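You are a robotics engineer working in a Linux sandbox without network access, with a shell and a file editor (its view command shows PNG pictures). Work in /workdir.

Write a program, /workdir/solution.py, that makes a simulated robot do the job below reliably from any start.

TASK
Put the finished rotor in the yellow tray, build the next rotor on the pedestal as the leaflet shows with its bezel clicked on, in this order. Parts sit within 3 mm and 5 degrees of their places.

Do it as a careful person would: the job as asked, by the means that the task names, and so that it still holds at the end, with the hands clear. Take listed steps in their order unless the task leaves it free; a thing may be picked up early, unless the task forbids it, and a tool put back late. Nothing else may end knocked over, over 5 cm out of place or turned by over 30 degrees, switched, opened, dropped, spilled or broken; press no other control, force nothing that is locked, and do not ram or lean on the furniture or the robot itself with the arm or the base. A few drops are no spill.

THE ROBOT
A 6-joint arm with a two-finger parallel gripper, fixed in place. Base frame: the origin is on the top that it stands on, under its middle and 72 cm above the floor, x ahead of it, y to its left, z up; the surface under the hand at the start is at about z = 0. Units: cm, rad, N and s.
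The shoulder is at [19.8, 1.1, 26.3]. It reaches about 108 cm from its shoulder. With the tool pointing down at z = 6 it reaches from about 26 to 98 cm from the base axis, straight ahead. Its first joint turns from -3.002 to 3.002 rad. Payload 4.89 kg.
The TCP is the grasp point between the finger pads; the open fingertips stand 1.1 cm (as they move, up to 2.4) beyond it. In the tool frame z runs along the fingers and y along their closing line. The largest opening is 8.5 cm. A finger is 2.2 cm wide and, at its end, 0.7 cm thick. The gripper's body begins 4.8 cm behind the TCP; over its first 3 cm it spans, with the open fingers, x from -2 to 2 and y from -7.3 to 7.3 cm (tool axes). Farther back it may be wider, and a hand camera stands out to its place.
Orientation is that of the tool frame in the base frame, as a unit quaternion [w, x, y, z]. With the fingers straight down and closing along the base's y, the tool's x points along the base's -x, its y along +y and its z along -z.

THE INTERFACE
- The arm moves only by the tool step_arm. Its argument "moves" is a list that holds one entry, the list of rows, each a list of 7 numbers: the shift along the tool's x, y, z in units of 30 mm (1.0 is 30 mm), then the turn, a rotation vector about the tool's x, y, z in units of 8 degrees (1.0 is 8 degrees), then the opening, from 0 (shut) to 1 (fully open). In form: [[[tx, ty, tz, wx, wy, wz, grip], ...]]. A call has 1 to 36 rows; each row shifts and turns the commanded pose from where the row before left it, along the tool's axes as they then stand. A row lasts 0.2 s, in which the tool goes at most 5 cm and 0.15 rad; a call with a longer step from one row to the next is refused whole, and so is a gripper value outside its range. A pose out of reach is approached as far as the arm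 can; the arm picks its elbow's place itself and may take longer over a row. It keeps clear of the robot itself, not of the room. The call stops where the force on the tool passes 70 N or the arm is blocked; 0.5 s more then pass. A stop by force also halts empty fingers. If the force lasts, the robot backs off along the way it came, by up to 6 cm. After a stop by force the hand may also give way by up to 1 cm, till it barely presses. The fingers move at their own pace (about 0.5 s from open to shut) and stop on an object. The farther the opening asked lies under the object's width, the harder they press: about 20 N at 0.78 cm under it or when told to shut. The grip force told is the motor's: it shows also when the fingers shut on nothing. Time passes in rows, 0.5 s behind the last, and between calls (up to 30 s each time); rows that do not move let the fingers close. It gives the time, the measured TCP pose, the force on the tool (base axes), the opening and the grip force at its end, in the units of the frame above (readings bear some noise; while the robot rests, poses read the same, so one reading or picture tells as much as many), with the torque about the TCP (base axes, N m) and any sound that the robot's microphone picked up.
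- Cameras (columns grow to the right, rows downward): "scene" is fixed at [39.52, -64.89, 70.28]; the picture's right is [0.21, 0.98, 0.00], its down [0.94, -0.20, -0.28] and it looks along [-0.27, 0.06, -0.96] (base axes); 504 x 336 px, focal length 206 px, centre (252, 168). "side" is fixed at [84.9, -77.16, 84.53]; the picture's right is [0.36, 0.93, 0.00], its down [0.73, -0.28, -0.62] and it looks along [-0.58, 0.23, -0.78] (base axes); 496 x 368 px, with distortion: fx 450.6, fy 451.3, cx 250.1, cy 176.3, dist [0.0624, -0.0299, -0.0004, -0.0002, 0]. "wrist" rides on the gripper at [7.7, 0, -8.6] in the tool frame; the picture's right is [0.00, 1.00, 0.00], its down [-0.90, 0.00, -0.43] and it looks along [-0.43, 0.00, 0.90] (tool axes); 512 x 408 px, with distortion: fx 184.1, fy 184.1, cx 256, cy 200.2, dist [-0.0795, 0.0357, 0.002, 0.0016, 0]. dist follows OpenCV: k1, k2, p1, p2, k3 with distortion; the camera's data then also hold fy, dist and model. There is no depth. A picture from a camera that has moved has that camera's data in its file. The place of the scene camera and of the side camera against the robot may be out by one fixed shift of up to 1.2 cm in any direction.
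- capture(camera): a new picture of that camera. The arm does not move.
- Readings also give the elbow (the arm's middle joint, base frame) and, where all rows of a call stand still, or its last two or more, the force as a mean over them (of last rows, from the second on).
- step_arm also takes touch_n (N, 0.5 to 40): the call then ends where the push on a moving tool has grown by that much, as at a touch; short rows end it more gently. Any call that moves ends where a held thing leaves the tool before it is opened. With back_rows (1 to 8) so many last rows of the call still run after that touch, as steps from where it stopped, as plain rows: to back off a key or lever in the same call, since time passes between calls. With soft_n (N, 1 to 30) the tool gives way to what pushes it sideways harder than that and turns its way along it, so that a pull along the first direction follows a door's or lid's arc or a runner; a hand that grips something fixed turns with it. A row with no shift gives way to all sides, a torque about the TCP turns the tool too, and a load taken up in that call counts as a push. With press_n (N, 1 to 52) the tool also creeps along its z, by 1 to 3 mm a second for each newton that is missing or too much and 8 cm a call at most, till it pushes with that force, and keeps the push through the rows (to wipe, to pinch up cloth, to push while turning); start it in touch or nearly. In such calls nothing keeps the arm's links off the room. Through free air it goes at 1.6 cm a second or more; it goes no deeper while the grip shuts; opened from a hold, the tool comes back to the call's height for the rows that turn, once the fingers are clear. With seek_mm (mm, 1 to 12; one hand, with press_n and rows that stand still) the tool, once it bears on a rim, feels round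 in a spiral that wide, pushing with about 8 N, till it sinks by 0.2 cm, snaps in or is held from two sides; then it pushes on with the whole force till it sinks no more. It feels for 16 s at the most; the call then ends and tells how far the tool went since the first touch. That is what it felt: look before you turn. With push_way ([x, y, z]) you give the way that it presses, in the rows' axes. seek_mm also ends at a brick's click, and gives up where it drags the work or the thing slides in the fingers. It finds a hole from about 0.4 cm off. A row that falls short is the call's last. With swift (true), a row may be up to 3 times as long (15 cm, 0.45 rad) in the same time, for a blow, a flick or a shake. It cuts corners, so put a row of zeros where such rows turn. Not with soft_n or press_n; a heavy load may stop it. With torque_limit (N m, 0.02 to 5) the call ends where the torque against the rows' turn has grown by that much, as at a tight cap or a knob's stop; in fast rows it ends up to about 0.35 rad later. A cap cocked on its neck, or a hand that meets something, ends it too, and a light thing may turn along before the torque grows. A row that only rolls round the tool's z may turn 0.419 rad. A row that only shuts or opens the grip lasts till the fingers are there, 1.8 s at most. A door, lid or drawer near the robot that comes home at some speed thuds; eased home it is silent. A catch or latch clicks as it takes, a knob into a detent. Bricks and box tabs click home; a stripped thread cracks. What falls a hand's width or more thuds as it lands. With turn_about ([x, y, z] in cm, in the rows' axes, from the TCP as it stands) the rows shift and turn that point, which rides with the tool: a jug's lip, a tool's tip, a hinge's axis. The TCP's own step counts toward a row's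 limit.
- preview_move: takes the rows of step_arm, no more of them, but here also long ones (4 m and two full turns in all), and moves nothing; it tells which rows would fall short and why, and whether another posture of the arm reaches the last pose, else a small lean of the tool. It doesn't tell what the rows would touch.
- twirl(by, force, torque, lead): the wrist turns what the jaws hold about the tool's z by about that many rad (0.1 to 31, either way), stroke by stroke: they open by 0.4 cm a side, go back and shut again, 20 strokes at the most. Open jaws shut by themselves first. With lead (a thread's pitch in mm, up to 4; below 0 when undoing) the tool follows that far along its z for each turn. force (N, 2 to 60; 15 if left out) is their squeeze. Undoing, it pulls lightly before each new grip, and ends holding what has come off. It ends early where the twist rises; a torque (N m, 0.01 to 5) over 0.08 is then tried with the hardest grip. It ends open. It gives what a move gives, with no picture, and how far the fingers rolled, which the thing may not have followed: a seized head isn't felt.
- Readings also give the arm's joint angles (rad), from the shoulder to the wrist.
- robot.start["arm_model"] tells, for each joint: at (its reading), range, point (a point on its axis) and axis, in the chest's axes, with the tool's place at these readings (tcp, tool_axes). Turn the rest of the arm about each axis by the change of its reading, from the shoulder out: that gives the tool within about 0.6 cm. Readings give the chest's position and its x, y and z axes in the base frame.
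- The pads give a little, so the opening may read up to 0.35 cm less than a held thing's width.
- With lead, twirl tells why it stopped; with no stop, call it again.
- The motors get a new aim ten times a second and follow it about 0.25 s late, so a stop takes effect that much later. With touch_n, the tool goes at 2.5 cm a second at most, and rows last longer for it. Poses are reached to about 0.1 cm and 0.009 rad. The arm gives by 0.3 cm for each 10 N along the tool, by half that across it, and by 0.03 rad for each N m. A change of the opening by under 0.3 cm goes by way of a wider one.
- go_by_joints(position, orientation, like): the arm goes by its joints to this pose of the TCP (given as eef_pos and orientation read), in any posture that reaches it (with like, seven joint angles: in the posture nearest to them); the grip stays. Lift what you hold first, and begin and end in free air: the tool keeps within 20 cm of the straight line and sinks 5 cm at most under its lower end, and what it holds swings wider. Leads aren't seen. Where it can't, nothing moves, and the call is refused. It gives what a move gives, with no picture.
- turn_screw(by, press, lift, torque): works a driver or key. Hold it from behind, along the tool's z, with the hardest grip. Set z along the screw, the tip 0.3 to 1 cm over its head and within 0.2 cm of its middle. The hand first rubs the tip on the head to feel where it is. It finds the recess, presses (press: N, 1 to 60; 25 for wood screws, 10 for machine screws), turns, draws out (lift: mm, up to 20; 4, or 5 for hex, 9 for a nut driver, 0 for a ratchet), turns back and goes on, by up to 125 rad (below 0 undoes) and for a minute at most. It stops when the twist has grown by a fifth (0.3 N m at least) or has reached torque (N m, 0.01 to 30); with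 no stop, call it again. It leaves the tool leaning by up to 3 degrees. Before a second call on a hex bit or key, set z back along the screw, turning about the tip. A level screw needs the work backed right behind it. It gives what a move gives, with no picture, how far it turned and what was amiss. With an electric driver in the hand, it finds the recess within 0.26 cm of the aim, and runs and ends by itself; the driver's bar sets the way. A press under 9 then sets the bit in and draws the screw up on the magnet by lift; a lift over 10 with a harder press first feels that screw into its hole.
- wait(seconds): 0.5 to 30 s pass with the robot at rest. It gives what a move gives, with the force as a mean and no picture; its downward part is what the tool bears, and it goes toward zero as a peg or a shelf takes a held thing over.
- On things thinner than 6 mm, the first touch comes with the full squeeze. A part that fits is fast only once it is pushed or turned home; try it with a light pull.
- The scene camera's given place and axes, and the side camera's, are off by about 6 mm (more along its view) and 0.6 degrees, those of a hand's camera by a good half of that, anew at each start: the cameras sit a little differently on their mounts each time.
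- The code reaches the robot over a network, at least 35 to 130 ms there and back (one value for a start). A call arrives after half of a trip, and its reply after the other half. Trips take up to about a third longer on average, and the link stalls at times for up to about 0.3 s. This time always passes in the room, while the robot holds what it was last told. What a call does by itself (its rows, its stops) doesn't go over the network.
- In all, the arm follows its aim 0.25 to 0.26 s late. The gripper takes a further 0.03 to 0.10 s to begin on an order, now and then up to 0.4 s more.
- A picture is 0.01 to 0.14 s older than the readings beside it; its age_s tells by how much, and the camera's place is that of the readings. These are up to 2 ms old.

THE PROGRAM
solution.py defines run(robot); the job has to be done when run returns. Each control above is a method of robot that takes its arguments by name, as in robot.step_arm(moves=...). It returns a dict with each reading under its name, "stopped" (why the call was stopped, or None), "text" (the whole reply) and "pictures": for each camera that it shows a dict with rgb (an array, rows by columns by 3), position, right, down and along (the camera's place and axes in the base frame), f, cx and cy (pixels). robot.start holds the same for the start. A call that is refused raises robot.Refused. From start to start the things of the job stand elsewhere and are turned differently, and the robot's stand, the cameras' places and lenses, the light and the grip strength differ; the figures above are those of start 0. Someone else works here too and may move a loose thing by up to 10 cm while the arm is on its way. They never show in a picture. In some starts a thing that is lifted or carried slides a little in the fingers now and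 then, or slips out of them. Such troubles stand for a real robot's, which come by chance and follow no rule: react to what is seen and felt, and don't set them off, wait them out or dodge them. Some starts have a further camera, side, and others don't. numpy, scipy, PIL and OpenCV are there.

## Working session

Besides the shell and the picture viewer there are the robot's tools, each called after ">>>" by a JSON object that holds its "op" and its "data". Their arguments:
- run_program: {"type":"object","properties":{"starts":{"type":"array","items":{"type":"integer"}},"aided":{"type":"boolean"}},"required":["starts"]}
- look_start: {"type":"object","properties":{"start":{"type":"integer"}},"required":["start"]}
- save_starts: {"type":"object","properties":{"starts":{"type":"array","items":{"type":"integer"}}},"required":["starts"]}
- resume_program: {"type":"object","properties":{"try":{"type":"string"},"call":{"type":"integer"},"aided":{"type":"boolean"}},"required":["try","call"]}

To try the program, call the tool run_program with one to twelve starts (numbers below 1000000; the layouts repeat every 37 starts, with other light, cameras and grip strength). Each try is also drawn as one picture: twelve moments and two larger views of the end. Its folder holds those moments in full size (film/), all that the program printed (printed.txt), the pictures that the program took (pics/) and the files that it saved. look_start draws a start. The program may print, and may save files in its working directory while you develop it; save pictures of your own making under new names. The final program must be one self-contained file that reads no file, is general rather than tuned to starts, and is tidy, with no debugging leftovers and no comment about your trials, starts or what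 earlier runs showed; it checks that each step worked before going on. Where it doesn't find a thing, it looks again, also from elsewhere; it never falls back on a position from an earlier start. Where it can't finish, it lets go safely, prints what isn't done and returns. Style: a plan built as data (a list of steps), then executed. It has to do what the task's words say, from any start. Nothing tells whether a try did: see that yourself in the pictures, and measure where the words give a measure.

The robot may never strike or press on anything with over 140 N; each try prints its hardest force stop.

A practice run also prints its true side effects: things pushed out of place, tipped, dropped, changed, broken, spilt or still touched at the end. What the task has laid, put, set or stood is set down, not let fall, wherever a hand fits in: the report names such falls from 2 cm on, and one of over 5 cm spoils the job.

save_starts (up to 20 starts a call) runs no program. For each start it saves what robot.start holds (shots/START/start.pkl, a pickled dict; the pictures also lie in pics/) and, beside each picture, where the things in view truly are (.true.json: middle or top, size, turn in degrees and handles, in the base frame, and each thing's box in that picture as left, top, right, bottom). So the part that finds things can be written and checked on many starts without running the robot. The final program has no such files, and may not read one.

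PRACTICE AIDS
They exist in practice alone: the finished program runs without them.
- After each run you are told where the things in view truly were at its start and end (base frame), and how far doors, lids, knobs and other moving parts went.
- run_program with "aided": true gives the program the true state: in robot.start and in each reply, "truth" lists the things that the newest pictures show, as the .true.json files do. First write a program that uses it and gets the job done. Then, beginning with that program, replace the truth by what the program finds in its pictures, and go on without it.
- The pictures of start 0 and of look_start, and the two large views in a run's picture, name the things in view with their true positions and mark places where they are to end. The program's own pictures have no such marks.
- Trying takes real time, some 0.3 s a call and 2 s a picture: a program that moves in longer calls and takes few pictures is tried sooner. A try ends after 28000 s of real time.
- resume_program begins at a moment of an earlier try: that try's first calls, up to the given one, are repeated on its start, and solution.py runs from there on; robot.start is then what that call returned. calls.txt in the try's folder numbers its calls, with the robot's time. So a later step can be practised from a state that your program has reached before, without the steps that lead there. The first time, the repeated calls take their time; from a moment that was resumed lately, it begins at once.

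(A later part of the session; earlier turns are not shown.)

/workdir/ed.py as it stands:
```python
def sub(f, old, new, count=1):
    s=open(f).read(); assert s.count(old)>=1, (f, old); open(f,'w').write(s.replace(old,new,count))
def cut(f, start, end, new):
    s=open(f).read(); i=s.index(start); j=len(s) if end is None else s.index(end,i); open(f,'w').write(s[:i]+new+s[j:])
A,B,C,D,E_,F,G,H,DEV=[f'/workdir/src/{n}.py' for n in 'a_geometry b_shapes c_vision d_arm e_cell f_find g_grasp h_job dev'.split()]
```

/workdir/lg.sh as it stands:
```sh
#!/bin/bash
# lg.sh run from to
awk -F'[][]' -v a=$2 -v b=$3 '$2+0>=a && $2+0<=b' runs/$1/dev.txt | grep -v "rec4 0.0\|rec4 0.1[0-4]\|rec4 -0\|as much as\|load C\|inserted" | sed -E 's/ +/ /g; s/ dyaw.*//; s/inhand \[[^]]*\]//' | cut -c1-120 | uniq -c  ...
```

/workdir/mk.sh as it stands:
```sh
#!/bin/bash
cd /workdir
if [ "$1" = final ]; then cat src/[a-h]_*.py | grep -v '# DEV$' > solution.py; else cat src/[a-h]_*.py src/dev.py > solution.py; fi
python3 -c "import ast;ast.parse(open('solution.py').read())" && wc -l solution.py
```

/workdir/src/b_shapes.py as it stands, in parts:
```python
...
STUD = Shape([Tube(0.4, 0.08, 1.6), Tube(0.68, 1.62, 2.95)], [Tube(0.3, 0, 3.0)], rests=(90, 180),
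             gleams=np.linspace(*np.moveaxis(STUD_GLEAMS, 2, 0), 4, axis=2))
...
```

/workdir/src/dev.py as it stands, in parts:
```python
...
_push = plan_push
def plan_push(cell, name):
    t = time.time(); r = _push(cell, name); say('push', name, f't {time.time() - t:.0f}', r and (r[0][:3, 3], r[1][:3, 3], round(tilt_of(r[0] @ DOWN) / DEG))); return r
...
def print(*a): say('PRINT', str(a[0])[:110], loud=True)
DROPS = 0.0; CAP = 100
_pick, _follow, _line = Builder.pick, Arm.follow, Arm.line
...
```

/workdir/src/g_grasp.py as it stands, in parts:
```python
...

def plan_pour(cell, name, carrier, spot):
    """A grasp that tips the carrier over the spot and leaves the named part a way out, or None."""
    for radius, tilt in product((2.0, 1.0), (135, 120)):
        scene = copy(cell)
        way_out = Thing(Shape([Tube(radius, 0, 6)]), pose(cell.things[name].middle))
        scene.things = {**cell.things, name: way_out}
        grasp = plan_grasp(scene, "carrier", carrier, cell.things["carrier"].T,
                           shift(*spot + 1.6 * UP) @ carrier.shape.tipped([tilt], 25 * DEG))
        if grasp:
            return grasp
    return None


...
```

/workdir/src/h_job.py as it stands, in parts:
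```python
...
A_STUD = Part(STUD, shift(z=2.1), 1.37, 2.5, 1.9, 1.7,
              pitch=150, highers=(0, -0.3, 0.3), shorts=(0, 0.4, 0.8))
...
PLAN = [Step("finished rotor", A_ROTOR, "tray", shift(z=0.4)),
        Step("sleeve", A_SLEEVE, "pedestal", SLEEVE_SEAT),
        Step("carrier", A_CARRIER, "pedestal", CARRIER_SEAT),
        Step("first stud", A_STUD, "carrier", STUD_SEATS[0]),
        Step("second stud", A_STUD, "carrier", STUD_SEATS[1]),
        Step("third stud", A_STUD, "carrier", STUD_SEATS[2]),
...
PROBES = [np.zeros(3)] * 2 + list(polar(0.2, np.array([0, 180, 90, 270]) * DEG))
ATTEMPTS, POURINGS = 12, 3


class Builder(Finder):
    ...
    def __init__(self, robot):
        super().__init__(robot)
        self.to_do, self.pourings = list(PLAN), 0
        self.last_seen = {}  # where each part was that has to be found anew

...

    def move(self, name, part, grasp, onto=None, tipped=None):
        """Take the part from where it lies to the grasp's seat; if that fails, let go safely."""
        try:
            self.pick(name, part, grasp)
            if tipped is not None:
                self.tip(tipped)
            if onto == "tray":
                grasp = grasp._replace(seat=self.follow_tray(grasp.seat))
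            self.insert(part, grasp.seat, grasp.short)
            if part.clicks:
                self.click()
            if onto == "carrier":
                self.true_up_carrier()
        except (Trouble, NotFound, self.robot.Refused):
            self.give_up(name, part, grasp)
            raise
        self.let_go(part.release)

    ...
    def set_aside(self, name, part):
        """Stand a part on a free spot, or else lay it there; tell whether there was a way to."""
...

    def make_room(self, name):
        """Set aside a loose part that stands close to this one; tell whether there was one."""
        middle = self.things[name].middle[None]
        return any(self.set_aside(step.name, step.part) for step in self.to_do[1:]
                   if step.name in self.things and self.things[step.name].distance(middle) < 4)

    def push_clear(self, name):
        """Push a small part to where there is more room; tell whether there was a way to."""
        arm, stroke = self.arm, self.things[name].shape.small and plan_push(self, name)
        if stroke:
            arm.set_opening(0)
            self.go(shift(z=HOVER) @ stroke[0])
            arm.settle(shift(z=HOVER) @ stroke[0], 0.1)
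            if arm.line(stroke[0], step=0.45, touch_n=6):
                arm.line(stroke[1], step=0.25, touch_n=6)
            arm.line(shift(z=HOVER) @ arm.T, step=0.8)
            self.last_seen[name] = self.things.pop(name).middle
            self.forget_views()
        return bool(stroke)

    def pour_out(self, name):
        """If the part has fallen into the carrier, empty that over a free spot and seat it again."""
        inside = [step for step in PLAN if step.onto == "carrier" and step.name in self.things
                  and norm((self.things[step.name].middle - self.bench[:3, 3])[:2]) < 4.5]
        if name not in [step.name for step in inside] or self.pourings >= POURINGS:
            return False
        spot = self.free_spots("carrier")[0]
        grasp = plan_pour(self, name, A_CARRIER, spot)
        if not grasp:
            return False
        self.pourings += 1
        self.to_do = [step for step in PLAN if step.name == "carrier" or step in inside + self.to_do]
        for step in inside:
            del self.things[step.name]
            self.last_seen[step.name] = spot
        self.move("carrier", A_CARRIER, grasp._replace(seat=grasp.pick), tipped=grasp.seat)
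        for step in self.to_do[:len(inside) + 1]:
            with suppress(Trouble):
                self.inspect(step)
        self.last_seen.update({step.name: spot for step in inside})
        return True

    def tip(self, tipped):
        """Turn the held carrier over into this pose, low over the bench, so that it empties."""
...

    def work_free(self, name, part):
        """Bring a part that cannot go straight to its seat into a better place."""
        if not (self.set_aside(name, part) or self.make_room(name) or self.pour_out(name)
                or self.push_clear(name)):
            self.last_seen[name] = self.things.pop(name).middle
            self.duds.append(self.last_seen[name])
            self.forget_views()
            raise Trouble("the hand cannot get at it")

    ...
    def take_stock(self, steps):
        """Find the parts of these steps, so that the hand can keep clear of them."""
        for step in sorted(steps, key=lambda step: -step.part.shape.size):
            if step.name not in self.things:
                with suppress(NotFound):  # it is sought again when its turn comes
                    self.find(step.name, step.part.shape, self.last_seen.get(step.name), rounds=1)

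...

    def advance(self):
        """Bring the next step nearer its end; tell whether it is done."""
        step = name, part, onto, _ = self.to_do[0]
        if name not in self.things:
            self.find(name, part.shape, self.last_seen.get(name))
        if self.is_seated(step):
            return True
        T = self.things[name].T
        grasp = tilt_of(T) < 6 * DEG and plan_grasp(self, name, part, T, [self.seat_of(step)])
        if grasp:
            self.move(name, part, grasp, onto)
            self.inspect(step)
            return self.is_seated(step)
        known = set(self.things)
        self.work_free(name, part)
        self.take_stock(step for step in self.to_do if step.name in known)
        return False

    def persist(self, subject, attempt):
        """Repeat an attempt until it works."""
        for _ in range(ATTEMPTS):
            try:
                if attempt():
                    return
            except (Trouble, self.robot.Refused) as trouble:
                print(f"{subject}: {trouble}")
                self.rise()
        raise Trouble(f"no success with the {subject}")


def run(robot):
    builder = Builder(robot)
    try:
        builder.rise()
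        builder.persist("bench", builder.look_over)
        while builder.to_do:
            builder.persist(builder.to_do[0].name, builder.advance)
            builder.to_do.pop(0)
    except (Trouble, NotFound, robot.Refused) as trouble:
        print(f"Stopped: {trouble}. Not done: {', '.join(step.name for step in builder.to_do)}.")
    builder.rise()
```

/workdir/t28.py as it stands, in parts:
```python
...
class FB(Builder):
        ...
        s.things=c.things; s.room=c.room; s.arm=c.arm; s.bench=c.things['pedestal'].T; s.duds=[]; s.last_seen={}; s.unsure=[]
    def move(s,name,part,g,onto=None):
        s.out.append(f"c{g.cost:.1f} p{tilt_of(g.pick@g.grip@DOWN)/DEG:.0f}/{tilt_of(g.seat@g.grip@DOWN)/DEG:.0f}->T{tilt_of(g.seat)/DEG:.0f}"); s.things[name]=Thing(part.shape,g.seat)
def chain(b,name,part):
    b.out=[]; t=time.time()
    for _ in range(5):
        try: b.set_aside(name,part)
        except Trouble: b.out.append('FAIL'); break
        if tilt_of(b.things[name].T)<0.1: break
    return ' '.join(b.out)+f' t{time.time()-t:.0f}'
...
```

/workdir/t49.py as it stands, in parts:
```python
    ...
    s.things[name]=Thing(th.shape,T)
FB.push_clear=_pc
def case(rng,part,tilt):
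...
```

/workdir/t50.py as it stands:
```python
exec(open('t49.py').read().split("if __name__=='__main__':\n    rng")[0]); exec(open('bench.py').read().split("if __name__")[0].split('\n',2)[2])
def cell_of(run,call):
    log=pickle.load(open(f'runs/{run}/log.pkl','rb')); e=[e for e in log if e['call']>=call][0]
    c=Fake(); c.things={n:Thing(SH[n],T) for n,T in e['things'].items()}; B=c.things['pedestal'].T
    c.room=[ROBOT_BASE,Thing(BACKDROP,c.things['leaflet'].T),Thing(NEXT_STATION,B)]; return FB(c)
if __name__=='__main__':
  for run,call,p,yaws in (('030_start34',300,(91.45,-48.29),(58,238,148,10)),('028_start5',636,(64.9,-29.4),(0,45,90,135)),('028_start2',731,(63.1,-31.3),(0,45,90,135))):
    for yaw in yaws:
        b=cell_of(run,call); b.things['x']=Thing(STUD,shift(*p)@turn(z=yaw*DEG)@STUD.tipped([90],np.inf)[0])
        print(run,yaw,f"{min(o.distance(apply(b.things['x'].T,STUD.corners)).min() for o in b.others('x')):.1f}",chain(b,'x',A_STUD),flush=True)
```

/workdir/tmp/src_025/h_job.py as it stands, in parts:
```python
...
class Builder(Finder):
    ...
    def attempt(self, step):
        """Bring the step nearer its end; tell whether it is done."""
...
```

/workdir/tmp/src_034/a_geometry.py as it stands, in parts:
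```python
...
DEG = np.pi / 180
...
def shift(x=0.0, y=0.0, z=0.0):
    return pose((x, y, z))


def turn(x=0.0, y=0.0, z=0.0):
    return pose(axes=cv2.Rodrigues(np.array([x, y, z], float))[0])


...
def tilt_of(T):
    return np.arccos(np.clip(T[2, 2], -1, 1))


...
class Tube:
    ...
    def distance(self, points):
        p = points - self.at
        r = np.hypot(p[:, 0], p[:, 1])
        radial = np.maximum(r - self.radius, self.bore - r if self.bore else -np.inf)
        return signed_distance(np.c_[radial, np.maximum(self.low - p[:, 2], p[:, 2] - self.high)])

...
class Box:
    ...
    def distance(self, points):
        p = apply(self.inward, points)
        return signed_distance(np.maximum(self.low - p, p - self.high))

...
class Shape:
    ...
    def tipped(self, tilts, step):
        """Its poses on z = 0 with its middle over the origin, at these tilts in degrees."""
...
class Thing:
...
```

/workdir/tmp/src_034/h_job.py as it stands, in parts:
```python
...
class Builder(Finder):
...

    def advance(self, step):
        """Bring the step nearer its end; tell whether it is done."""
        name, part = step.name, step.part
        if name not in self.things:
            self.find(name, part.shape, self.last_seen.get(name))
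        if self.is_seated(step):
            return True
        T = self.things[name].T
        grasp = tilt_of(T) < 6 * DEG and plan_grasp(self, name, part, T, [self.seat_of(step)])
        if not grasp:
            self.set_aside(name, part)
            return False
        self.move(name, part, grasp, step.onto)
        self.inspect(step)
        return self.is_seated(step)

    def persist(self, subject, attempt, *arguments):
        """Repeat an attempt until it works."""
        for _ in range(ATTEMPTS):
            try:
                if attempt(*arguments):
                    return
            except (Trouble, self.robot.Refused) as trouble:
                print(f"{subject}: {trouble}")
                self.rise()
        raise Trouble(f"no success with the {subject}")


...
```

View /workdir/runs/038_start24/film.png

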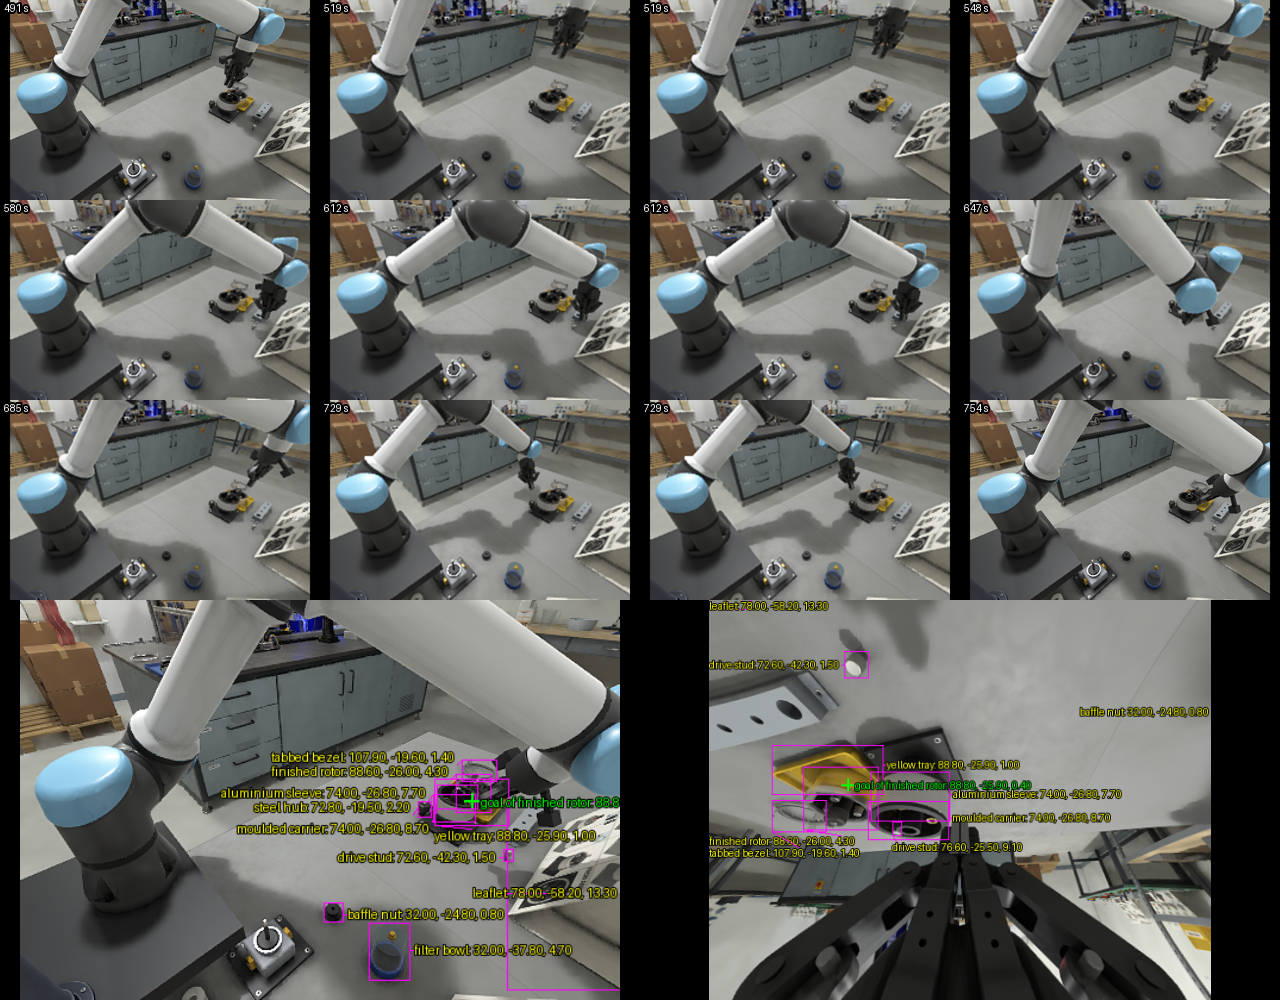

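```bash
cd /workdir && mkdir -p tmp/src_pour && cp src/*.py tmp/src_pour/ && python3 - <<'E'
from ed import *
cut(G,"def plan_pour(","def plan_push(","")
cut(H,"    def pour_out(self, name):","    def work_free","")
sub(H,"ATTEMPTS, POURINGS = 12, 3\n","ATTEMPTS = 12\n")
sub(H,"        self.to_do, self.pourings = list(PLAN), 0\n","        self.to_do = list(PLAN)\n")
sub(H,"onto=None, tipped=None):","onto=None):")
sub(H,"            if tipped is not None:\n                self.tip(tipped)\n","")
sub(H,'''        if not (self.set_aside(name, part) or self.make_room(name) or self.pour_out(name)
                or self.push_clear(name)):
''','''        if not (self.set_aside(name, part) or self.make_room(name) or self.push_clear(name)):
''')
sub(H,'''    def advance(self):
        """Bring the next step nearer its end; tell whether it is done."""
        step = name, part, onto, _ = self.to_do[0]
''','''    def advance(self, step):
        """Bring the step nearer its end; tell whether it is done."""
        name, part = step.name, step.part
''')
sub(H,"self.move(name, part, grasp, onto)\n            self.inspect","self.move(name, part, grasp, step.onto)\n            self.inspect")
sub(H,'''        known = set(self.things)
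        self.work_free(name, part)
        self.take_stock(step for step in self.to_do if step.name in known)
''','''        self.work_free(name, part)
''')
cut(H,"    def make_room(self, name):","    def push_clear",'''    def make_room(self, name):
        """Set aside a loose part that stands close to this one; tell whether there was one."""
        middle = self.things[name].middle[None]
        for step in self.to_do[1:]:
            if (step.name in self.things and self.things[step.name].distance(middle) < 4
                    and self.set_aside(step.name, step.part)):
                self.take_stock([step])
                return True
        return False

''')
sub(H,"def persist(self, subject, attempt):","def persist(self, subject, attempt, *arguments):")
sub(H,"if attempt():","if attempt(*arguments):")
cut(H,"        while builder.to_do:","    except (Trouble, NotFound, robot.Refused) as trouble:\n        print(f\"Stopped",'''        for step in PLAN:
            builder.persist(step.name, builder.advance, step)
            builder.to_do.pop(0)
''')
sub(DEV,"CAP = 100","CAP = 650")
E
cat > t58.py <<'E'
exec(open('t50.py').read().split("if __name__=='__main__':\n  for")[0])
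b=cell_of('034_start14',255); b.to_do=PLAN[3:]; b.out=[]; b.take_stock=lambda s:None
b.things['first stud']=Thing(STUD,shift(17.65,-64.55)@turn(z=-34*DEG)@STUD.tipped([90],np.inf)[0])
for _ in range(4):
    b.work_free('first stud',A_STUD); print(b.out,b.things['hub'].middle,flush=True)
    if tilt_of(b.things['first stud'].T)<0.1: break
E
sed -i 's/^FB.push_clear=_pc/def _pc2(s,n): _pc(s,n); return True\nFB.push_clear=_pc2/' t49.py; sed -i 's/try: b.set_aside(name,part)/try: b.to_do=[]; b.work_free(name,part)/' t28.py; timeout 300 python3 t58.py; ./mk.sh
```

```text
['c0 p0>T0'] [ 36.915 -39.441   2.15 ]
['c0 p0>T0', 'Ec16 p0>T90'] [ 36.915 -39.441   2.15 ]
['c0 p0>T0', 'Ec16 p0>T90', 'c6 p50>T0'] [ 36.915 -39.441   2.15 ]
1704 solution.py
```

>>> {"op": "run_program", "data": {"starts": [25,27,28,30,31,33,35,36], "aided": true}}

```text
start 25: the program ran to its end; ended at 681 s after 416 calls; force stops 0; side effects: none; picture: runs/039_start25/film.png
truly, at the start (base frame, cm): finished rotor middle [64.0, -26.8, 9.5], turned 180.0 degrees; yellow tray top [82.7, -19.0, 0.4], turned -178.0 degrees; aluminium sleeve middle [34.4, -20.2, 2.1], turned 25.0 degrees; moulded carrier middle [52.0, -34.0, 2.4], turned 53.0 degrees; drive stud middle [68.8, -35.6, 1.5], turned 162.0 degrees; drive stud middle [74.5, -32.5, 1.5], turned -176.0 degrees; drive stud middle [87.8, -47.3, 1.5], turned 88.0 degrees; steel hub middle [63.2, -19.8, 2.2], turned 77.0 degrees; tabbed bezel middle [98.5, -37.4, 1.4], turned -122.0 degrees; filter bowl middle [22.0, -37.8, 4.7], turned 180.0 degrees; baffle nut middle [22.0, -24.8, 0.8], turned 180.0 degrees; leaflet middle [5.0, -58.2, 13.3], turned 180.0 degrees
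truly, at the end (base frame, cm): finished rotor middle [82.8, -19.2, 4.3], turned 151.0 degrees; yellow tray top [82.7, -19.0, 0.4], turned -178.0 degrees; aluminium sleeve middle [63.9, -26.8, 7.7], turned 123.0 degrees; moulded carrier middle [64.0, -26.8, 8.7], turned 61.0 degrees; drive stud middle [61.4, -25.4, 9.1], turned -177.0 degrees; drive stud middle [66.5, -25.3, 9.1], turned -113.0 degrees; drive stud middle [64.1, -29.7, 9.1], turned 44.0 degrees; steel hub middle [64.0, -26.8, 11.3], turned 124.0 degrees; tabbed bezel middle [64.0, -26.8, 11.0], turned -180.0 degrees; yellow tray middle [82.7, -19.0, 1.0], turned -178.0 degrees; leaflet middle [62.6, -55.6, 13.3], turned 172.0 degrees
[321] PRINT bezel: it is no longer where it was
[349] PRINT bezel: the fingers did not get hold of it
[416] end 680.9 pics 116 real 792 cpu 54 MB 342

start 27: the program ran to its end; ended at 957 s after 556 calls; force stops 0; side effects: none; picture: runs/039_start27/film.png
truly, at the start (base frame, cm): finished rotor middle [54.0, -26.8, 9.5], turned -180.0 degrees; yellow tray top [69.4, -26.8, 0.4], turned 10.0 degrees; aluminium sleeve middle [38.5, -14.3, 2.1], turned -171.0 degrees; moulded carrier middle [45.1, -40.3, 2.4], turned 89.0 degrees; drive stud middle [84.3, -43.0, 1.5], turned 74.0 degrees; drive stud middle [53.1, -44.1, 1.5], turned 64.0 degrees; drive stud middle [36.9, -40.2, 1.5], turned 161.0 degrees; steel hub middle [86.6, -24.3, 2.2], turned 119.0 degrees; tabbed bezel middle [96.9, -39.6, 1.4], turned 63.0 degrees; yellow tray middle [69.4, -26.8, 1.0], turned 10.0 degrees
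truly, at the end (base frame, cm): finished rotor middle [69.3, -27.0, 4.3], turned 160.0 degrees; yellow tray top [69.4, -26.8, 0.4], turned 10.0 degrees; aluminium sleeve middle [54.0, -26.8, 7.7], turned -98.0 degrees; moulded carrier middle [53.9, -26.7, 8.7], turned 60.0 degrees; drive stud middle [53.9, -29.7, 9.1], turned 7.0 degrees; drive stud middle [56.4, -25.3, 9.1], turned 154.0 degrees; drive stud middle [51.4, -25.3, 9.1], turned -154.0 degrees; steel hub middle [53.9, -26.7, 11.3], turned 103.0 degrees; tabbed bezel middle [53.9, -26.7, 11.0], turned -60.0 degrees; yellow tray middle [69.4, -26.8, 1.0], turned 10.0 degrees; leaflet middle [56.5, -59.0, 13.3], turned 180.0 degrees
[206] PRINT sleeve: it has left the hand
[233]    ! step_arm stopped in row 7: the held thing left the tool; the commanded pose is    [48.83, -19.59, 13.7] [-0.4, -0.5, 0.7] 0.01
[236] PRINT sleeve: it has left the hand
[289] PRINT carrier: it is no longer where it was
[462]    ! step_arm stopped in row 3: the held thing left the tool; the commanded pose is    [91.75, -39.38, 8.37] [-0.3, 0.5, -0.9] 0.0
[465] PRINT bezel: it has left the hand
[498]    ! step_arm stopped in row 8: the held thing left the tool; the commanded pose is    [89.22, -36.12, 15.04] [0.2, -0.4, -1.1] 0.0
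[501] PRINT bezel: it has left the hand
[556] end 956.7 pics 158 real 1146 cpu 102 MB 366

start 28: the program ran to its end; ended at 582 s after 367 calls; force stops 0; side effects: none; picture: runs/039_start28/film.png
truly, at the start (base frame, cm): finished rotor middle [64.0, -26.8, 9.5], turned -180.0 degrees; yellow tray top [82.7, -20.6, 0.4], turned 14.0 degrees; aluminium sleeve middle [47.4, -17.1, 2.1], turned -69.0 degrees; moulded carrier middle [37.4, -31.6, 2.4], turned 22.0 degrees; drive stud middle [56.3, -36.5, 1.5], turned -155.0 degrees; drive stud middle [70.6, -18.1, 1.5], turned 92.0 degrees; drive stud middle [100.9, -38.3, 1.5], turned -74.0 degrees; steel hub middle [63.0, -37.1, 2.2], turned -119.0 degrees; tabbed bezel middle [100.9, -26.8, 1.4], turned 105.0 degrees
truly, at the end (base frame, cm): finished rotor middle [82.7, -21.0, 4.3], turned 164.0 degrees; yellow tray top [82.7, -20.6, 0.4], turned 14.0 degrees; aluminium sleeve middle [64.0, -26.8, 7.7], turned -69.0 degrees; moulded carrier middle [64.0, -26.8, 8.7], turned 61.0 degrees; drive stud middle [66.5, -25.3, 9.1], turned -75.0 degrees; drive stud middle [61.5, -25.4, 9.1], turned 72.0 degrees; drive stud middle [64.0, -29.7, 9.1], turned -148.0 degrees; steel hub middle [64.0, -26.8, 11.3], turned -104.0 degrees; tabbed bezel middle [64.0, -26.8, 11.0], turned 180.0 degrees; yellow tray middle [82.7, -20.6, 1.0], turned 14.0 degrees; leaflet middle [76.2, -58.6, 13.3], turned -178.0 degrees
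[367] end 582.2 pics 89 real 688 cpu 47 MB 343

start 30: the program ran to its end; ended at 591 s after 357 calls; force stops 0; side effects: none; picture: runs/039_start30/film.png
truly, at the start (base frame, cm): finished rotor middle [54.0, -26.8, 9.5], turned -180.0 degrees; yellow tray top [73.3, -21.7, 0.4], turned -80.0 degrees; aluminium sleeve middle [35.7, -19.8, 2.1], turned -94.0 degrees; moulded carrier middle [36.6, -36.6, 2.4], turned -5.0 degrees; drive stud middle [64.3, -34.2, 1.5], turned 8.0 degrees; drive stud middle [81.0, -44.5, 1.5], turned -75.0 degrees; drive stud middle [55.7, -42.3, 1.5], turned 55.0 degrees; steel hub middle [47.3, -39.9, 2.2], turned -77.0 degrees; tabbed bezel middle [93.1, -38.7, 1.4], turned -37.0 degrees; leaflet middle [51.4, -58.4, 13.3], turned -179.0 degrees; yellow tray middle [73.3, -21.7, 1.0], turned -80.0 degrees; filter bowl middle [12.0, -37.8, 4.7], turned 180.0 degrees
truly, at the end (base frame, cm): finished rotor middle [73.3, -22.1, 4.3], turned 161.0 degrees; yellow tray top [73.3, -21.7, 0.4], turned -80.0 degrees; aluminium sleeve middle [54.0, -26.8, 7.7], turned -16.0 degrees; moulded carrier middle [54.0, -26.7, 8.7], turned 60.0 degrees; drive stud middle [51.5, -25.3, 9.1], turned 24.0 degrees; drive stud middle [56.5, -25.3, 9.1], turned -3.0 degrees; drive stud middle [54.0, -29.6, 9.1], turned 10.0 degrees; steel hub middle [54.0, -26.7, 11.3], turned -62.0 degrees; tabbed bezel middle [54.0, -26.7, 11.0], turned 60.0 degrees; yellow tray middle [73.3, -21.7, 1.0], turned -80.0 degrees; leaflet middle [51.4, -58.4, 13.3], turned -179.0 degrees
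[357] end 591.2 pics 89 real 708 cpu 47 MB 343

start 31: the program ran to its end; ended at 653 s after 370 calls; force stops 0; side effects: none; picture: runs/039_start31/film.png
truly, at the start (base frame, cm): finished rotor middle [21.8, 49.0, 9.5], turned -90.0 degrees; yellow tray top [20.8, 68.0, 0.4], turned -90.0 degrees; aluminium sleeve middle [6.8, 34.6, 2.1], turned 84.0 degrees; moulded carrier middle [24.9, 28.6, 2.4], turned 169.0 degrees; drive stud middle [34.4, 94.8, 1.5], turned -140.0 degrees; drive stud middle [27.9, 56.6, 1.5], turned -100.0 degrees; drive stud middle [41.4, 81.4, 1.5], turned 71.0 degrees; steel hub middle [29.9, 82.0, 2.2], turned -56.0 degrees; tabbed bezel middle [15.8, 90.3, 1.4], turned 148.0 degrees; leaflet middle [53.2, 53.0, 13.3], turned -90.0 degrees; filter bowl middle [32.8, 7.0, 4.7], turned -90.0 degrees; leaflet middle [53.2, -10.0, 13.3], turned -90.0 degrees
truly, at the end (base frame, cm): finished rotor middle [21.2, 67.9, 4.3], turned -89.0 degrees; yellow tray top [20.8, 68.0, 0.4], turned -90.0 degrees; aluminium sleeve middle [21.8, 49.0, 7.7], turned 147.0 degrees; moulded carrier middle [21.9, 49.1, 8.7], turned 152.0 degrees; drive stud middle [20.5, 46.5, 9.1], turned 4.0 degrees; drive stud middle [24.7, 49.1, 9.1], turned -162.0 degrees; drive stud middle [20.4, 51.5, 9.1], turned 132.0 degrees; steel hub middle [21.8, 49.1, 11.3], turned -57.0 degrees; tabbed bezel middle [21.9, 49.1, 11.0], turned -89.0 degrees; yellow tray middle [20.8, 68.0, 1.0], turned -90.0 degrees; leaflet middle [53.2, 53.0, 13.3], turned -90.0 degrees
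[184] PRINT carrier: it is no longer where it was
[370] end 653.2 pics 99 real 746 cpu 48 MB 339

start 33: the program ran to its end; ended at 677 s after 421 calls; force stops 0; side effects: none; picture: runs/039_start33/film.png
truly, at the start (base frame, cm): finished rotor middle [21.8, 49.0, 9.5], turned -90.0 degrees; yellow tray top [20.8, 68.0, 0.4], turned -90.0 degrees; aluminium sleeve middle [23.4, 23.2, 2.1], turned 11.0 degrees; moulded carrier middle [35.3, 39.9, 2.4], turned -15.0 degrees; drive stud middle [20.6, 80.8, 1.5], turned -37.0 degrees; drive stud middle [32.9, 62.7, 1.5], turned 149.0 degrees; drive stud middle [12.5, 53.7, 1.5], turned -129.0 degrees; steel hub middle [8.5, 69.3, 2.2], turned -46.0 degrees; tabbed bezel middle [33.5, 86.7, 1.4], turned 53.0 degrees; yellow tray middle [20.8, 68.0, 1.0], turned -90.0 degrees
truly, at the end (base frame, cm): finished rotor middle [20.8, 67.9, 4.3], turned -90.0 degrees; yellow tray top [20.8, 68.0, 0.4], turned -90.0 degrees; aluminium sleeve middle [21.8, 49.0, 7.7], turned 36.0 degrees; moulded carrier middle [21.8, 48.9, 8.7], turned 29.0 degrees; drive stud middle [24.8, 48.9, 9.1], turned -115.0 degrees; drive stud middle [20.4, 51.5, 9.1], turned 85.0 degrees; drive stud middle [20.4, 46.5, 9.1], turned -155.0 degrees; steel hub middle [21.9, 49.0, 11.3], turned -64.0 degrees; tabbed bezel middle [21.8, 48.9, 11.0], turned 30.0 degrees; yellow tray middle [20.8, 68.0, 1.0], turned -90.0 degrees; leaflet middle [53.2, 53.0, 13.3], turned -90.0 degrees
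[201]    ! step_arm stopped in row 9: the held thing left the tool; the commanded pose is  thud  [29.06, 44.99, 19.36] [0.7, 0.9, -0.1] 0.0
[204] PRINT carrier: it has left the hand
[421] end 676.6 pics 99 real 797 cpu 50 MB 346

start 35: the program ran to its end; ended at 609 s after 367 calls; force stops 0; side effects: none; picture: runs/039_start35/film.png
truly, at the start (base frame, cm): finished rotor middle [22.8, -53.6, 9.5], turned 135.0 degrees; yellow tray top [42.5, -61.6, 0.4], turned 142.0 degrees; aluminium sleeve middle [9.9, -46.1, 2.1], turned 66.0 degrees; moulded carrier middle [18.2, -29.1, 2.4], turned 88.0 degrees; drive stud middle [23.1, -81.4, 1.5], turned 73.0 degrees; drive stud middle [33.9, -42.0, 1.5], turned -48.0 degrees; drive stud middle [33.2, -48.6, 1.5], turned 10.0 degrees; steel hub middle [31.4, -82.2, 2.2], turned 74.0 degrees; tabbed bezel middle [45.4, -83.3, 1.4], turned -114.0 degrees; yellow tray middle [42.5, -61.6, 1.0], turned 142.0 degrees
truly, at the end (base frame, cm): finished rotor middle [42.4, -61.6, 4.3], turned -157.0 degrees; yellow tray top [42.5, -61.6, 0.4], turned 142.0 degrees; aluminium sleeve middle [22.8, -53.6, 7.7], turned 87.0 degrees; moulded carrier middle [22.9, -53.6, 8.7], turned 135.0 degrees; drive stud middle [20.8, -55.6, 9.1], turned 34.0 degrees; drive stud middle [25.7, -54.4, 9.1], turned 18.0 degrees; drive stud middle [22.1, -50.8, 9.1], turned -19.0 degrees; steel hub middle [22.9, -53.6, 11.3], turned 44.0 degrees; tabbed bezel middle [22.9, -53.6, 11.0], turned -105.0 degrees; yellow tray middle [42.5, -61.6, 1.0], turned 142.0 degrees; leaflet middle [3.4, -78.6, 13.3], turned 135.0 degrees
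[318] PRINT bezel: it is no longer where it was
[367] end 609.4 pics 98 real 718 cpu 49 MB 345

start 36: the program ran to its end; ended at 561 s after 331 calls; force stops 0; side effects: none; picture: runs/039_start36/film.png
truly, at the start (base frame, cm): finished rotor middle [54.0, -26.8, 9.5], turned -180.0 degrees; yellow tray top [70.2, -19.5, 0.4], turned 111.0 degrees; aluminium sleeve middle [26.5, -28.9, 2.1], turned -101.0 degrees; moulded carrier middle [41.9, -30.6, 2.4], turned -16.0 degrees; drive stud middle [51.9, -38.8, 1.5], turned 74.0 degrees; drive stud middle [54.3, -42.6, 1.5], turned 94.0 degrees; drive stud middle [66.4, -33.9, 1.5], turned 145.0 degrees; steel hub middle [33.0, -41.6, 2.2], turned -161.0 degrees; tabbed bezel middle [95.9, -37.0, 1.4], turned 175.0 degrees; filter bowl middle [12.0, -37.8, 4.7], turned 180.0 degrees; leaflet middle [56.5, -57.2, 13.3], turned 179.0 degrees; baffle nut middle [12.0, -24.8, 0.8], turned 180.0 degrees
truly, at the end (base frame, cm): finished rotor middle [70.3, -19.5, 4.3], turned 171.0 degrees; yellow tray top [70.2, -19.5, 0.4], turned 111.0 degrees; aluminium sleeve middle [54.0, -26.8, 7.7], turned -8.0 degrees; moulded carrier middle [54.0, -26.8, 8.7], turned -59.0 degrees; drive stud middle [51.4, -25.3, 9.1], turned 104.0 degrees; drive stud middle [54.0, -29.7, 9.1], turned 57.0 degrees; drive stud middle [56.5, -25.3, 9.1], turned -139.0 degrees; steel hub middle [54.0, -26.8, 11.3], turned -130.0 degrees; tabbed bezel middle [54.0, -26.8, 11.0], turned 60.0 degrees; yellow tray middle [70.2, -19.5, 1.0], turned 111.0 degrees; leaflet middle [56.5, -57.2, 13.3], turned 179.0 degrees
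[331] end 560.6 pics 89 real 673 cpu 47 MB 339
```

```bash
cd /workdir; ./lg.sh 039_start25 310 400 | grep -v "rec[48]"; echo; ./lg.sh 039_start27 185 275 | grep -v "rec[48]"; ./lg.sh 039_start27 445 556 | grep -v "rec[48]"; grep -h "load " runs/039_start27/dev.txt | sed -E 's/ +/ /g' | cut -c1-150
```

```text
[314] SEAT hub 0.41 off [-0.06 0.03 -0.06] tilt 0.0 yaw 0.1 at [ 63.81 -26.77 11.16] err [ 0.01 0.03 -0.14] tilt 0.0/0
[314] plan bezel cost 1.8 tilt 20/20 short 0 t 0  to [ 64. -26.79 9.65] 0
[318] there bezel [-0.01 0.05 0.72] at [ 98.53 -37.41 1.31] err [-7.67 3.99 -0.09] tilt 0.0/0
[318] pick TROUBLE it is no longer where it was [95.86, -33.28, 8.71] 1.87
[321] PRINT bezel: it is no longer where it was
[322] ! step_arm REACH [95.83, -33.1, 24.48] [-0.2, -0.4, 0.5] 1.87
[339] find bezel at [106.13 -41.37 1.31] err [-0.07 0.03 -0.09] tilt 0.0/0
[339] plan bezel NONE t 0
[339] plan bezel cost 7.7 tilt 50/50 short 0 t 0  to [ 44. -28.79 0. ] 0
[342] there bezel [0.22 0.22 1. ] at [106.13 -41.37 1.31] err [-0.07 0.03 -0.09] tilt 0.0/0
[346] pick TROUBLE the fingers did not get hold of it [101.54, -44.37, 3.02] 0.73
[349] PRINT bezel: the fingers did not get hold of it
[385] find bezel at [105.81 -41.38 1.31] err [ 0.01 0.02 -0.09] tilt 0.0/0
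[385] plan bezel cost 7.8 tilt 50/50 short 0 t 0  to [ 64. -26.79 9.65] 0
[388] there bezel [0.23 0.23 1. ] at [105.81 -41.38 1.31] err [ 0.01 0.02 -0.09] tilt 0.0/0

[191] SEAT finished rotor 0.48 off [-0.09 -0.09 0.01] tilt 0.0 yaw 120.1 at [ 69.32 -26.99 4.31] err [0.02 0.01 0.01] ti
[191] plan sleeve cost 0.3 tilt 0/0 short 0 t 0  to [ 54. -26.8 5.6] 0
[194] there sleeve [0.39 0.39 0.81] at [ 38.5 -14.3 2.1] err [-0. 0. 0.] tilt 0.0/0
[203] pick TROUBLE it has left the hand [42.99, -16.01, 9.05] 1.01
[206] PRINT sleeve: it has left the hand
[224] find sleeve at [ 38. -13.94 2.1 ] err [ 0. -0.04 0. ] tilt 0.0/0
[224] plan sleeve cost 0.4 tilt 0/0 short 0 t 0  to [ 54. -26.8 5.6] 0
[227] there sleeve [0.39 0.39 0.81] at [ 38. -13.94 2.1 ] err [ 0. -0.04 0. ] tilt 0.0/0
[233] ! step_arm stopped in row 7: the held thing left the tool; the commanded pose is [48.83, -19.59, 13.7] [-0.4, -0.5
[233] insert TROUBLE it has left the hand [48.83, -19.59, 13.7] 0.01
[236] PRINT sleeve: it has left the hand
[254] find sleeve at [ 38.64 -14.51 2.1 ] err [ 0.04 -0.01 0. ] tilt 0.0/0
[254] plan sleeve cost 0.3 tilt 0/0 short 0 t 0  to [ 54. -26.8 5.6] 0
[257] there sleeve [0.37 0.37 0.81] at [ 38.64 -14.51 2.1 ] err [ 0.04 -0.01 0. ] tilt 0.0/0
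[453] SEAT hub 0.37 off [-0.05 -0.04 -0. ] tilt 0.0 yaw -0.1 at [ 54.07 -26.71 11.22] err [-0.03 -0.01 -0.08] tilt 0.0/0
[453] plan bezel cost 2.2 tilt 20/20 short 0 t 0  to [ 54. -26.8 9.65] 0
[456] there bezel [0.37 0.37 0.7 ] at [ 96.86 -39.61 1.31] err [-0.04 -0.01 -0.08] tilt 0.0/0
[462] ! step_arm stopped in row 3: the held thing left the tool; the commanded pose is [91.75, -39.38, 8.37] [-0.3, 0.5,
[462] pick TROUBLE it has left the hand [91.75, -39.38, 8.37] 0.0
[465] PRINT bezel: it has left the hand
[466] ! step_arm REACH [91.35, -39.4, 24.38] [0.6, 0.1, 0.2] 1.6
[483] find bezel at [ 97.17 -40.17 1.31] err [-0.03 0.03 -0.08] tilt 0.0/0
[483] plan bezel cost 2.7 tilt 30/30 short 0 t 0  to [ 54. -26.8 9.65] 0
[486] there bezel [0.3 0.3 1. ] at [ 97.17 -40.17 1.31] err [-0.03 0.03 -0.08] tilt 0.0/0
[498] ! step_arm stopped in row 8: the held thing left the tool; the commanded pose is [89.22, -36.12, 15.04] [0.2, -0.4
[498] insert TROUBLE it has left the hand [89.22, -36.12, 15.04] 0.0
[501] PRINT bezel: it has left the hand
[519] find bezel at [ 96.2 -39.17 1.31] err [-0. 0.03 -0.09] tilt 0.0/0
[519] plan bezel cost 1.7 tilt 20/20 short 0 t 0  to [ 54. -26.8 9.65] 0
[522] there bezel [0.35 0.35 0.72] at [ 96.2 -39.17 1.31] err [-0. 0.03 -0.09] tilt 0.0/0
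[544] ! step_arm snap [56.97, -22.75, 13.89] [-1.9, 1.9, 9.4] 0.36
[555] SEAT bezel 0.49 off [ 0.07 -0.08 0.02] tilt 0.0 yaw 119.7 at [ 53.93 -26.73 10.99] err [ 0.03 -0.03 -0.01] tilt 0.
[556] end 956.7 pics 158 real 1146 cpu 102 MB 366
[175] load C 0.27 o3.36 at [ 69.32 -26.93 10.24] err [ 0.02 -0.03 0.04] tilt 0.3/0 dyaw -0.4 inhand [ 0.03 -0. 3.84]
[268] load C 0.27 o0.38 at [ 54.12 -26.61 11.45] err [-0.08 -0.01 0.15] tilt 0.5/1 dyaw 0.0 inhand [ 0.03 -4.8 2.41]
[318] load C 0.33 o3.01 at [ 54.22 -26.77 15.03] err [0.02 0.03 0.03] tilt 0.2/0 dyaw -0.7 inhand [-0.01 -0. 3.44]
[348] load C 0.00 o1.36 at [ 54.18 -29.67 13.74] err [ 1.08 14.43 12.24] tilt 0.1/0 dyaw 0.0 inhand [0.05 0. 3.27]
[378] load C 0.00 o1.35 at [ 56.51 -25.34 13.61] err [2.51 4.26 4.51] tilt 0.1/0 dyaw 0.0 inhand [0.02 0. 3.29]
[404] load C 0.00 o1.36 at [ 51.71 -25.54 13.74] err [-4.79 -0.24 4.64] tilt 0.3/0 dyaw 0.0 inhand [-0.43 0. 3.23]
[437] load C 0.00 o3.31 at [ 54.21 -26.93 16.6 ] err [-32.39 -2.63 14.4 ] tilt 0.3/0 dyaw 0.0 inhand [0.05 0. 2.53]
[532] load C 0.18 o0.36 at [ 54.18 -26.71 14.16] err [ 0.08 -0.11 -0.14] tilt 0.2/1 dyaw 0.6 inhand [-0.62 -5. 3.16]
```

```bash
cd /workdir && ./mk.sh final && awk 'length>100{print FILENAME":"FNR": "$0}' src/[a-h]_*.py | grep -v "# DEV$" | sed 's/^src\///'; python3 - <<'E'
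import ast,re,collections
s=open('/workdir/solution.py').read(); t=ast.parse(s)
cnt=collections.Counter(re.findall(r'[A-Za-z_]\w*',s))
names=set()
for n in ast.walk(t):
    if isinstance(n,(ast.FunctionDef,ast.ClassDef)): names.add(n.name)
    if isinstance(n,ast.Name) and isinstance(n.ctx,ast.Store): names.add(n.id)
    if isinstance(n,ast.Attribute) and isinstance(n.ctx,ast.Store): names.add(n.attr)
    if isinstance(n,ast.alias): names.add(n.asname or n.name)
print('once:',[n for n in names if cnt[n]<2])
for f in ast.walk(t):
    if isinstance(f,ast.FunctionDef):
        st={n.id for n in ast.walk(f) if isinstance(n,ast.Name) and isinstance(n.ctx,ast.Store)}|{a.arg for a in f.args.args}
        ld={n.id for n in ast.walk(f) if isinstance(n,ast.Name) and isinstance(n.ctx,ast.Load)}
        if st-ld-{'_','self'}: print(f.name,st-ld-{'_','self'})
print([i+1 for i,m in enumerate(s.split('\n')) if m!=m.rstrip()], re.findall(r'\n{4,}(.{30})',s))
E
grep -n "^# ---" -B3 solution.py | cut -c1-60 | head -40
```

```text
1609 solution.py
a_geometry.py:194:         points = np.random.default_rng(0).uniform(self.corners.min(0), self.corners.max(0), (3000, 3))
b_shapes.py:18:         (0, 1.9, 2.7, 0.75, 1.9, 2.7), (0, 0.3, 1.3, 0.5, 0.3, 1.3), (0.2, 1.9, 2.7, 0.5, 0.5, 1.3))]
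c_vision.py:42:         """Per pixel the products of the slopes, and on crests the doubled direction and strength."""
c_vision.py:45:         xx, xy, yy = ((a * b) @ np.full(3, 1 / 3, np.float32) for a, b in ((gx, gx), (gx, gy), (gy, gy)))
c_vision.py:115:                 points = self.outline(thing.shape, thing.T, 1.0, [t for t in things if t is not thing])[0]
c_vision.py:263: def fit(shape, views, T, slack, others=(), reaches=(2.0, 1.3, 0.9, 0.7), pivot=None, mount_slack=None):
c_vision.py:316:     if corners[:, 2].min() < -0.25 or any(np.mean(other.distance(bulk, 0.1) < 0) > 0.15 for other in others):
e_cell.py:34:         return room - 0.035 * np.maximum(abs(reach - 58) - 10, 0) ** 2 - 40 * np.maximum(0.5 - to_post, 0)
e_cell.py:42:                 balls = np.vstack([balls, np.pad(apply(load.T, load.shape.corners), ((0, 0), (0, 1)))])
e_cell.py:46:         return np.minimum(gaps(balls, tools, things), arm.reshape(len(things), len(path), -1).min(2))
e_cell.py:75:         arrived = self.arm.follow(path, np.clip(np.min([gap[:-2], gap[1:-1], gap[2:]], 0), 0.8, 4.5))
e_cell.py:107:         spots = [spot for spot in target + np.vstack([0.5 * UP, polar(0.8, np.arange(4) * 90 * DEG)])
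f_find.py:5: SURVEY_STOPS = [(x, y, 0) for k, y in enumerate((-20, 0, 20, 40)) for x in (-12, 4, 20)[::(-1) ** k]]
f_find.py:53:             views += self.look_around(apply(T, 10 * UP), 32, ((-90, 62), (0, 85), (80, 62), (160, 68)))
f_find.py:62:         self.things = {"pedestal": Thing(PEDESTAL, T), "finished rotor": Thing(ROTOR, T @ SLEEVE_SEAT)}
f_find.py:64:         views += self.look_around(apply(T, 8 * UP), 21, ((-130, 55), (-45, 58), (30, 85), (120, 55)))
f_find.py:78:         self.room = [ROBOT_BASE, Thing(BACKDROP, self.things["leaflet"].T), Thing(NEXT_STATION, bench)]
g_grasp.py:7: Part = namedtuple("Part", "shape grip width opening release entry spins pitch highers shorts clicks",
g_grasp.py:47:     return 6 * max(0, 0.25 - np.minimum(path - LOWEST, HIGHEST - path).min()) + 0.05 * abs(path[0][5])
g_grasp.py:108:             free = ends_free & (gaps(balls, starts, [thing, *cell.room, *others], 4.7).min(0) > 0.15)
h_job.py:12: A_BEZEL = Part(BEZEL, shift(5.0, 0, 1.35) @ ACROSS, 0.35, 1.9, 1.6, 0.8, spins=(0, 180), clicks=True)
h_job.py:189:         grasps = filter(None, [plan_grasp(self, name, part, standing[0] @ T, standing) for T in lying])
h_job.py:269:         T = spun(shape, views, fit(shape.turned(), views, self.seat_of(step), SEATED, others), SEATED, others)
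h_job.py:286:         merit = self.roominess(name, places + UP) - 0.05 * norm(places - self.things[name].middle, axis=1)
once: []
edges {'eye'}
[] []
27-    """A thing could not be found from anywhere."""
28-
29-
30:# -------------------------------------------------------
--
258-                 [solid.placed(T) for shape, T in member
259-
260-
261:# ------------------------------------------------------
--
312-TABLE = Thing(Shape([Box((-200, -200, -50), (200, 200, 0
313-
314-
315:# ------------------------------------------------------
--
665-    return max(found, key=lambda option: option[0])
666-
667-
668:# ------------------------------------------------------
--
843-    return shift(*target - apply(T @ sight, distance * U
844-
845-
846:# ------------------------------------------------------
--
969-            arm.line(shift(z=34 - arm.T[2, 3]) @ arm.T)
970-
971-
972:# ------------------------------------------------------
--
1156-        return False
1157-
1158-
1159:# -----------------------------------------------------
--
1272-    return None
1273-
1274-
1275:# -----------------------------------------------------
```

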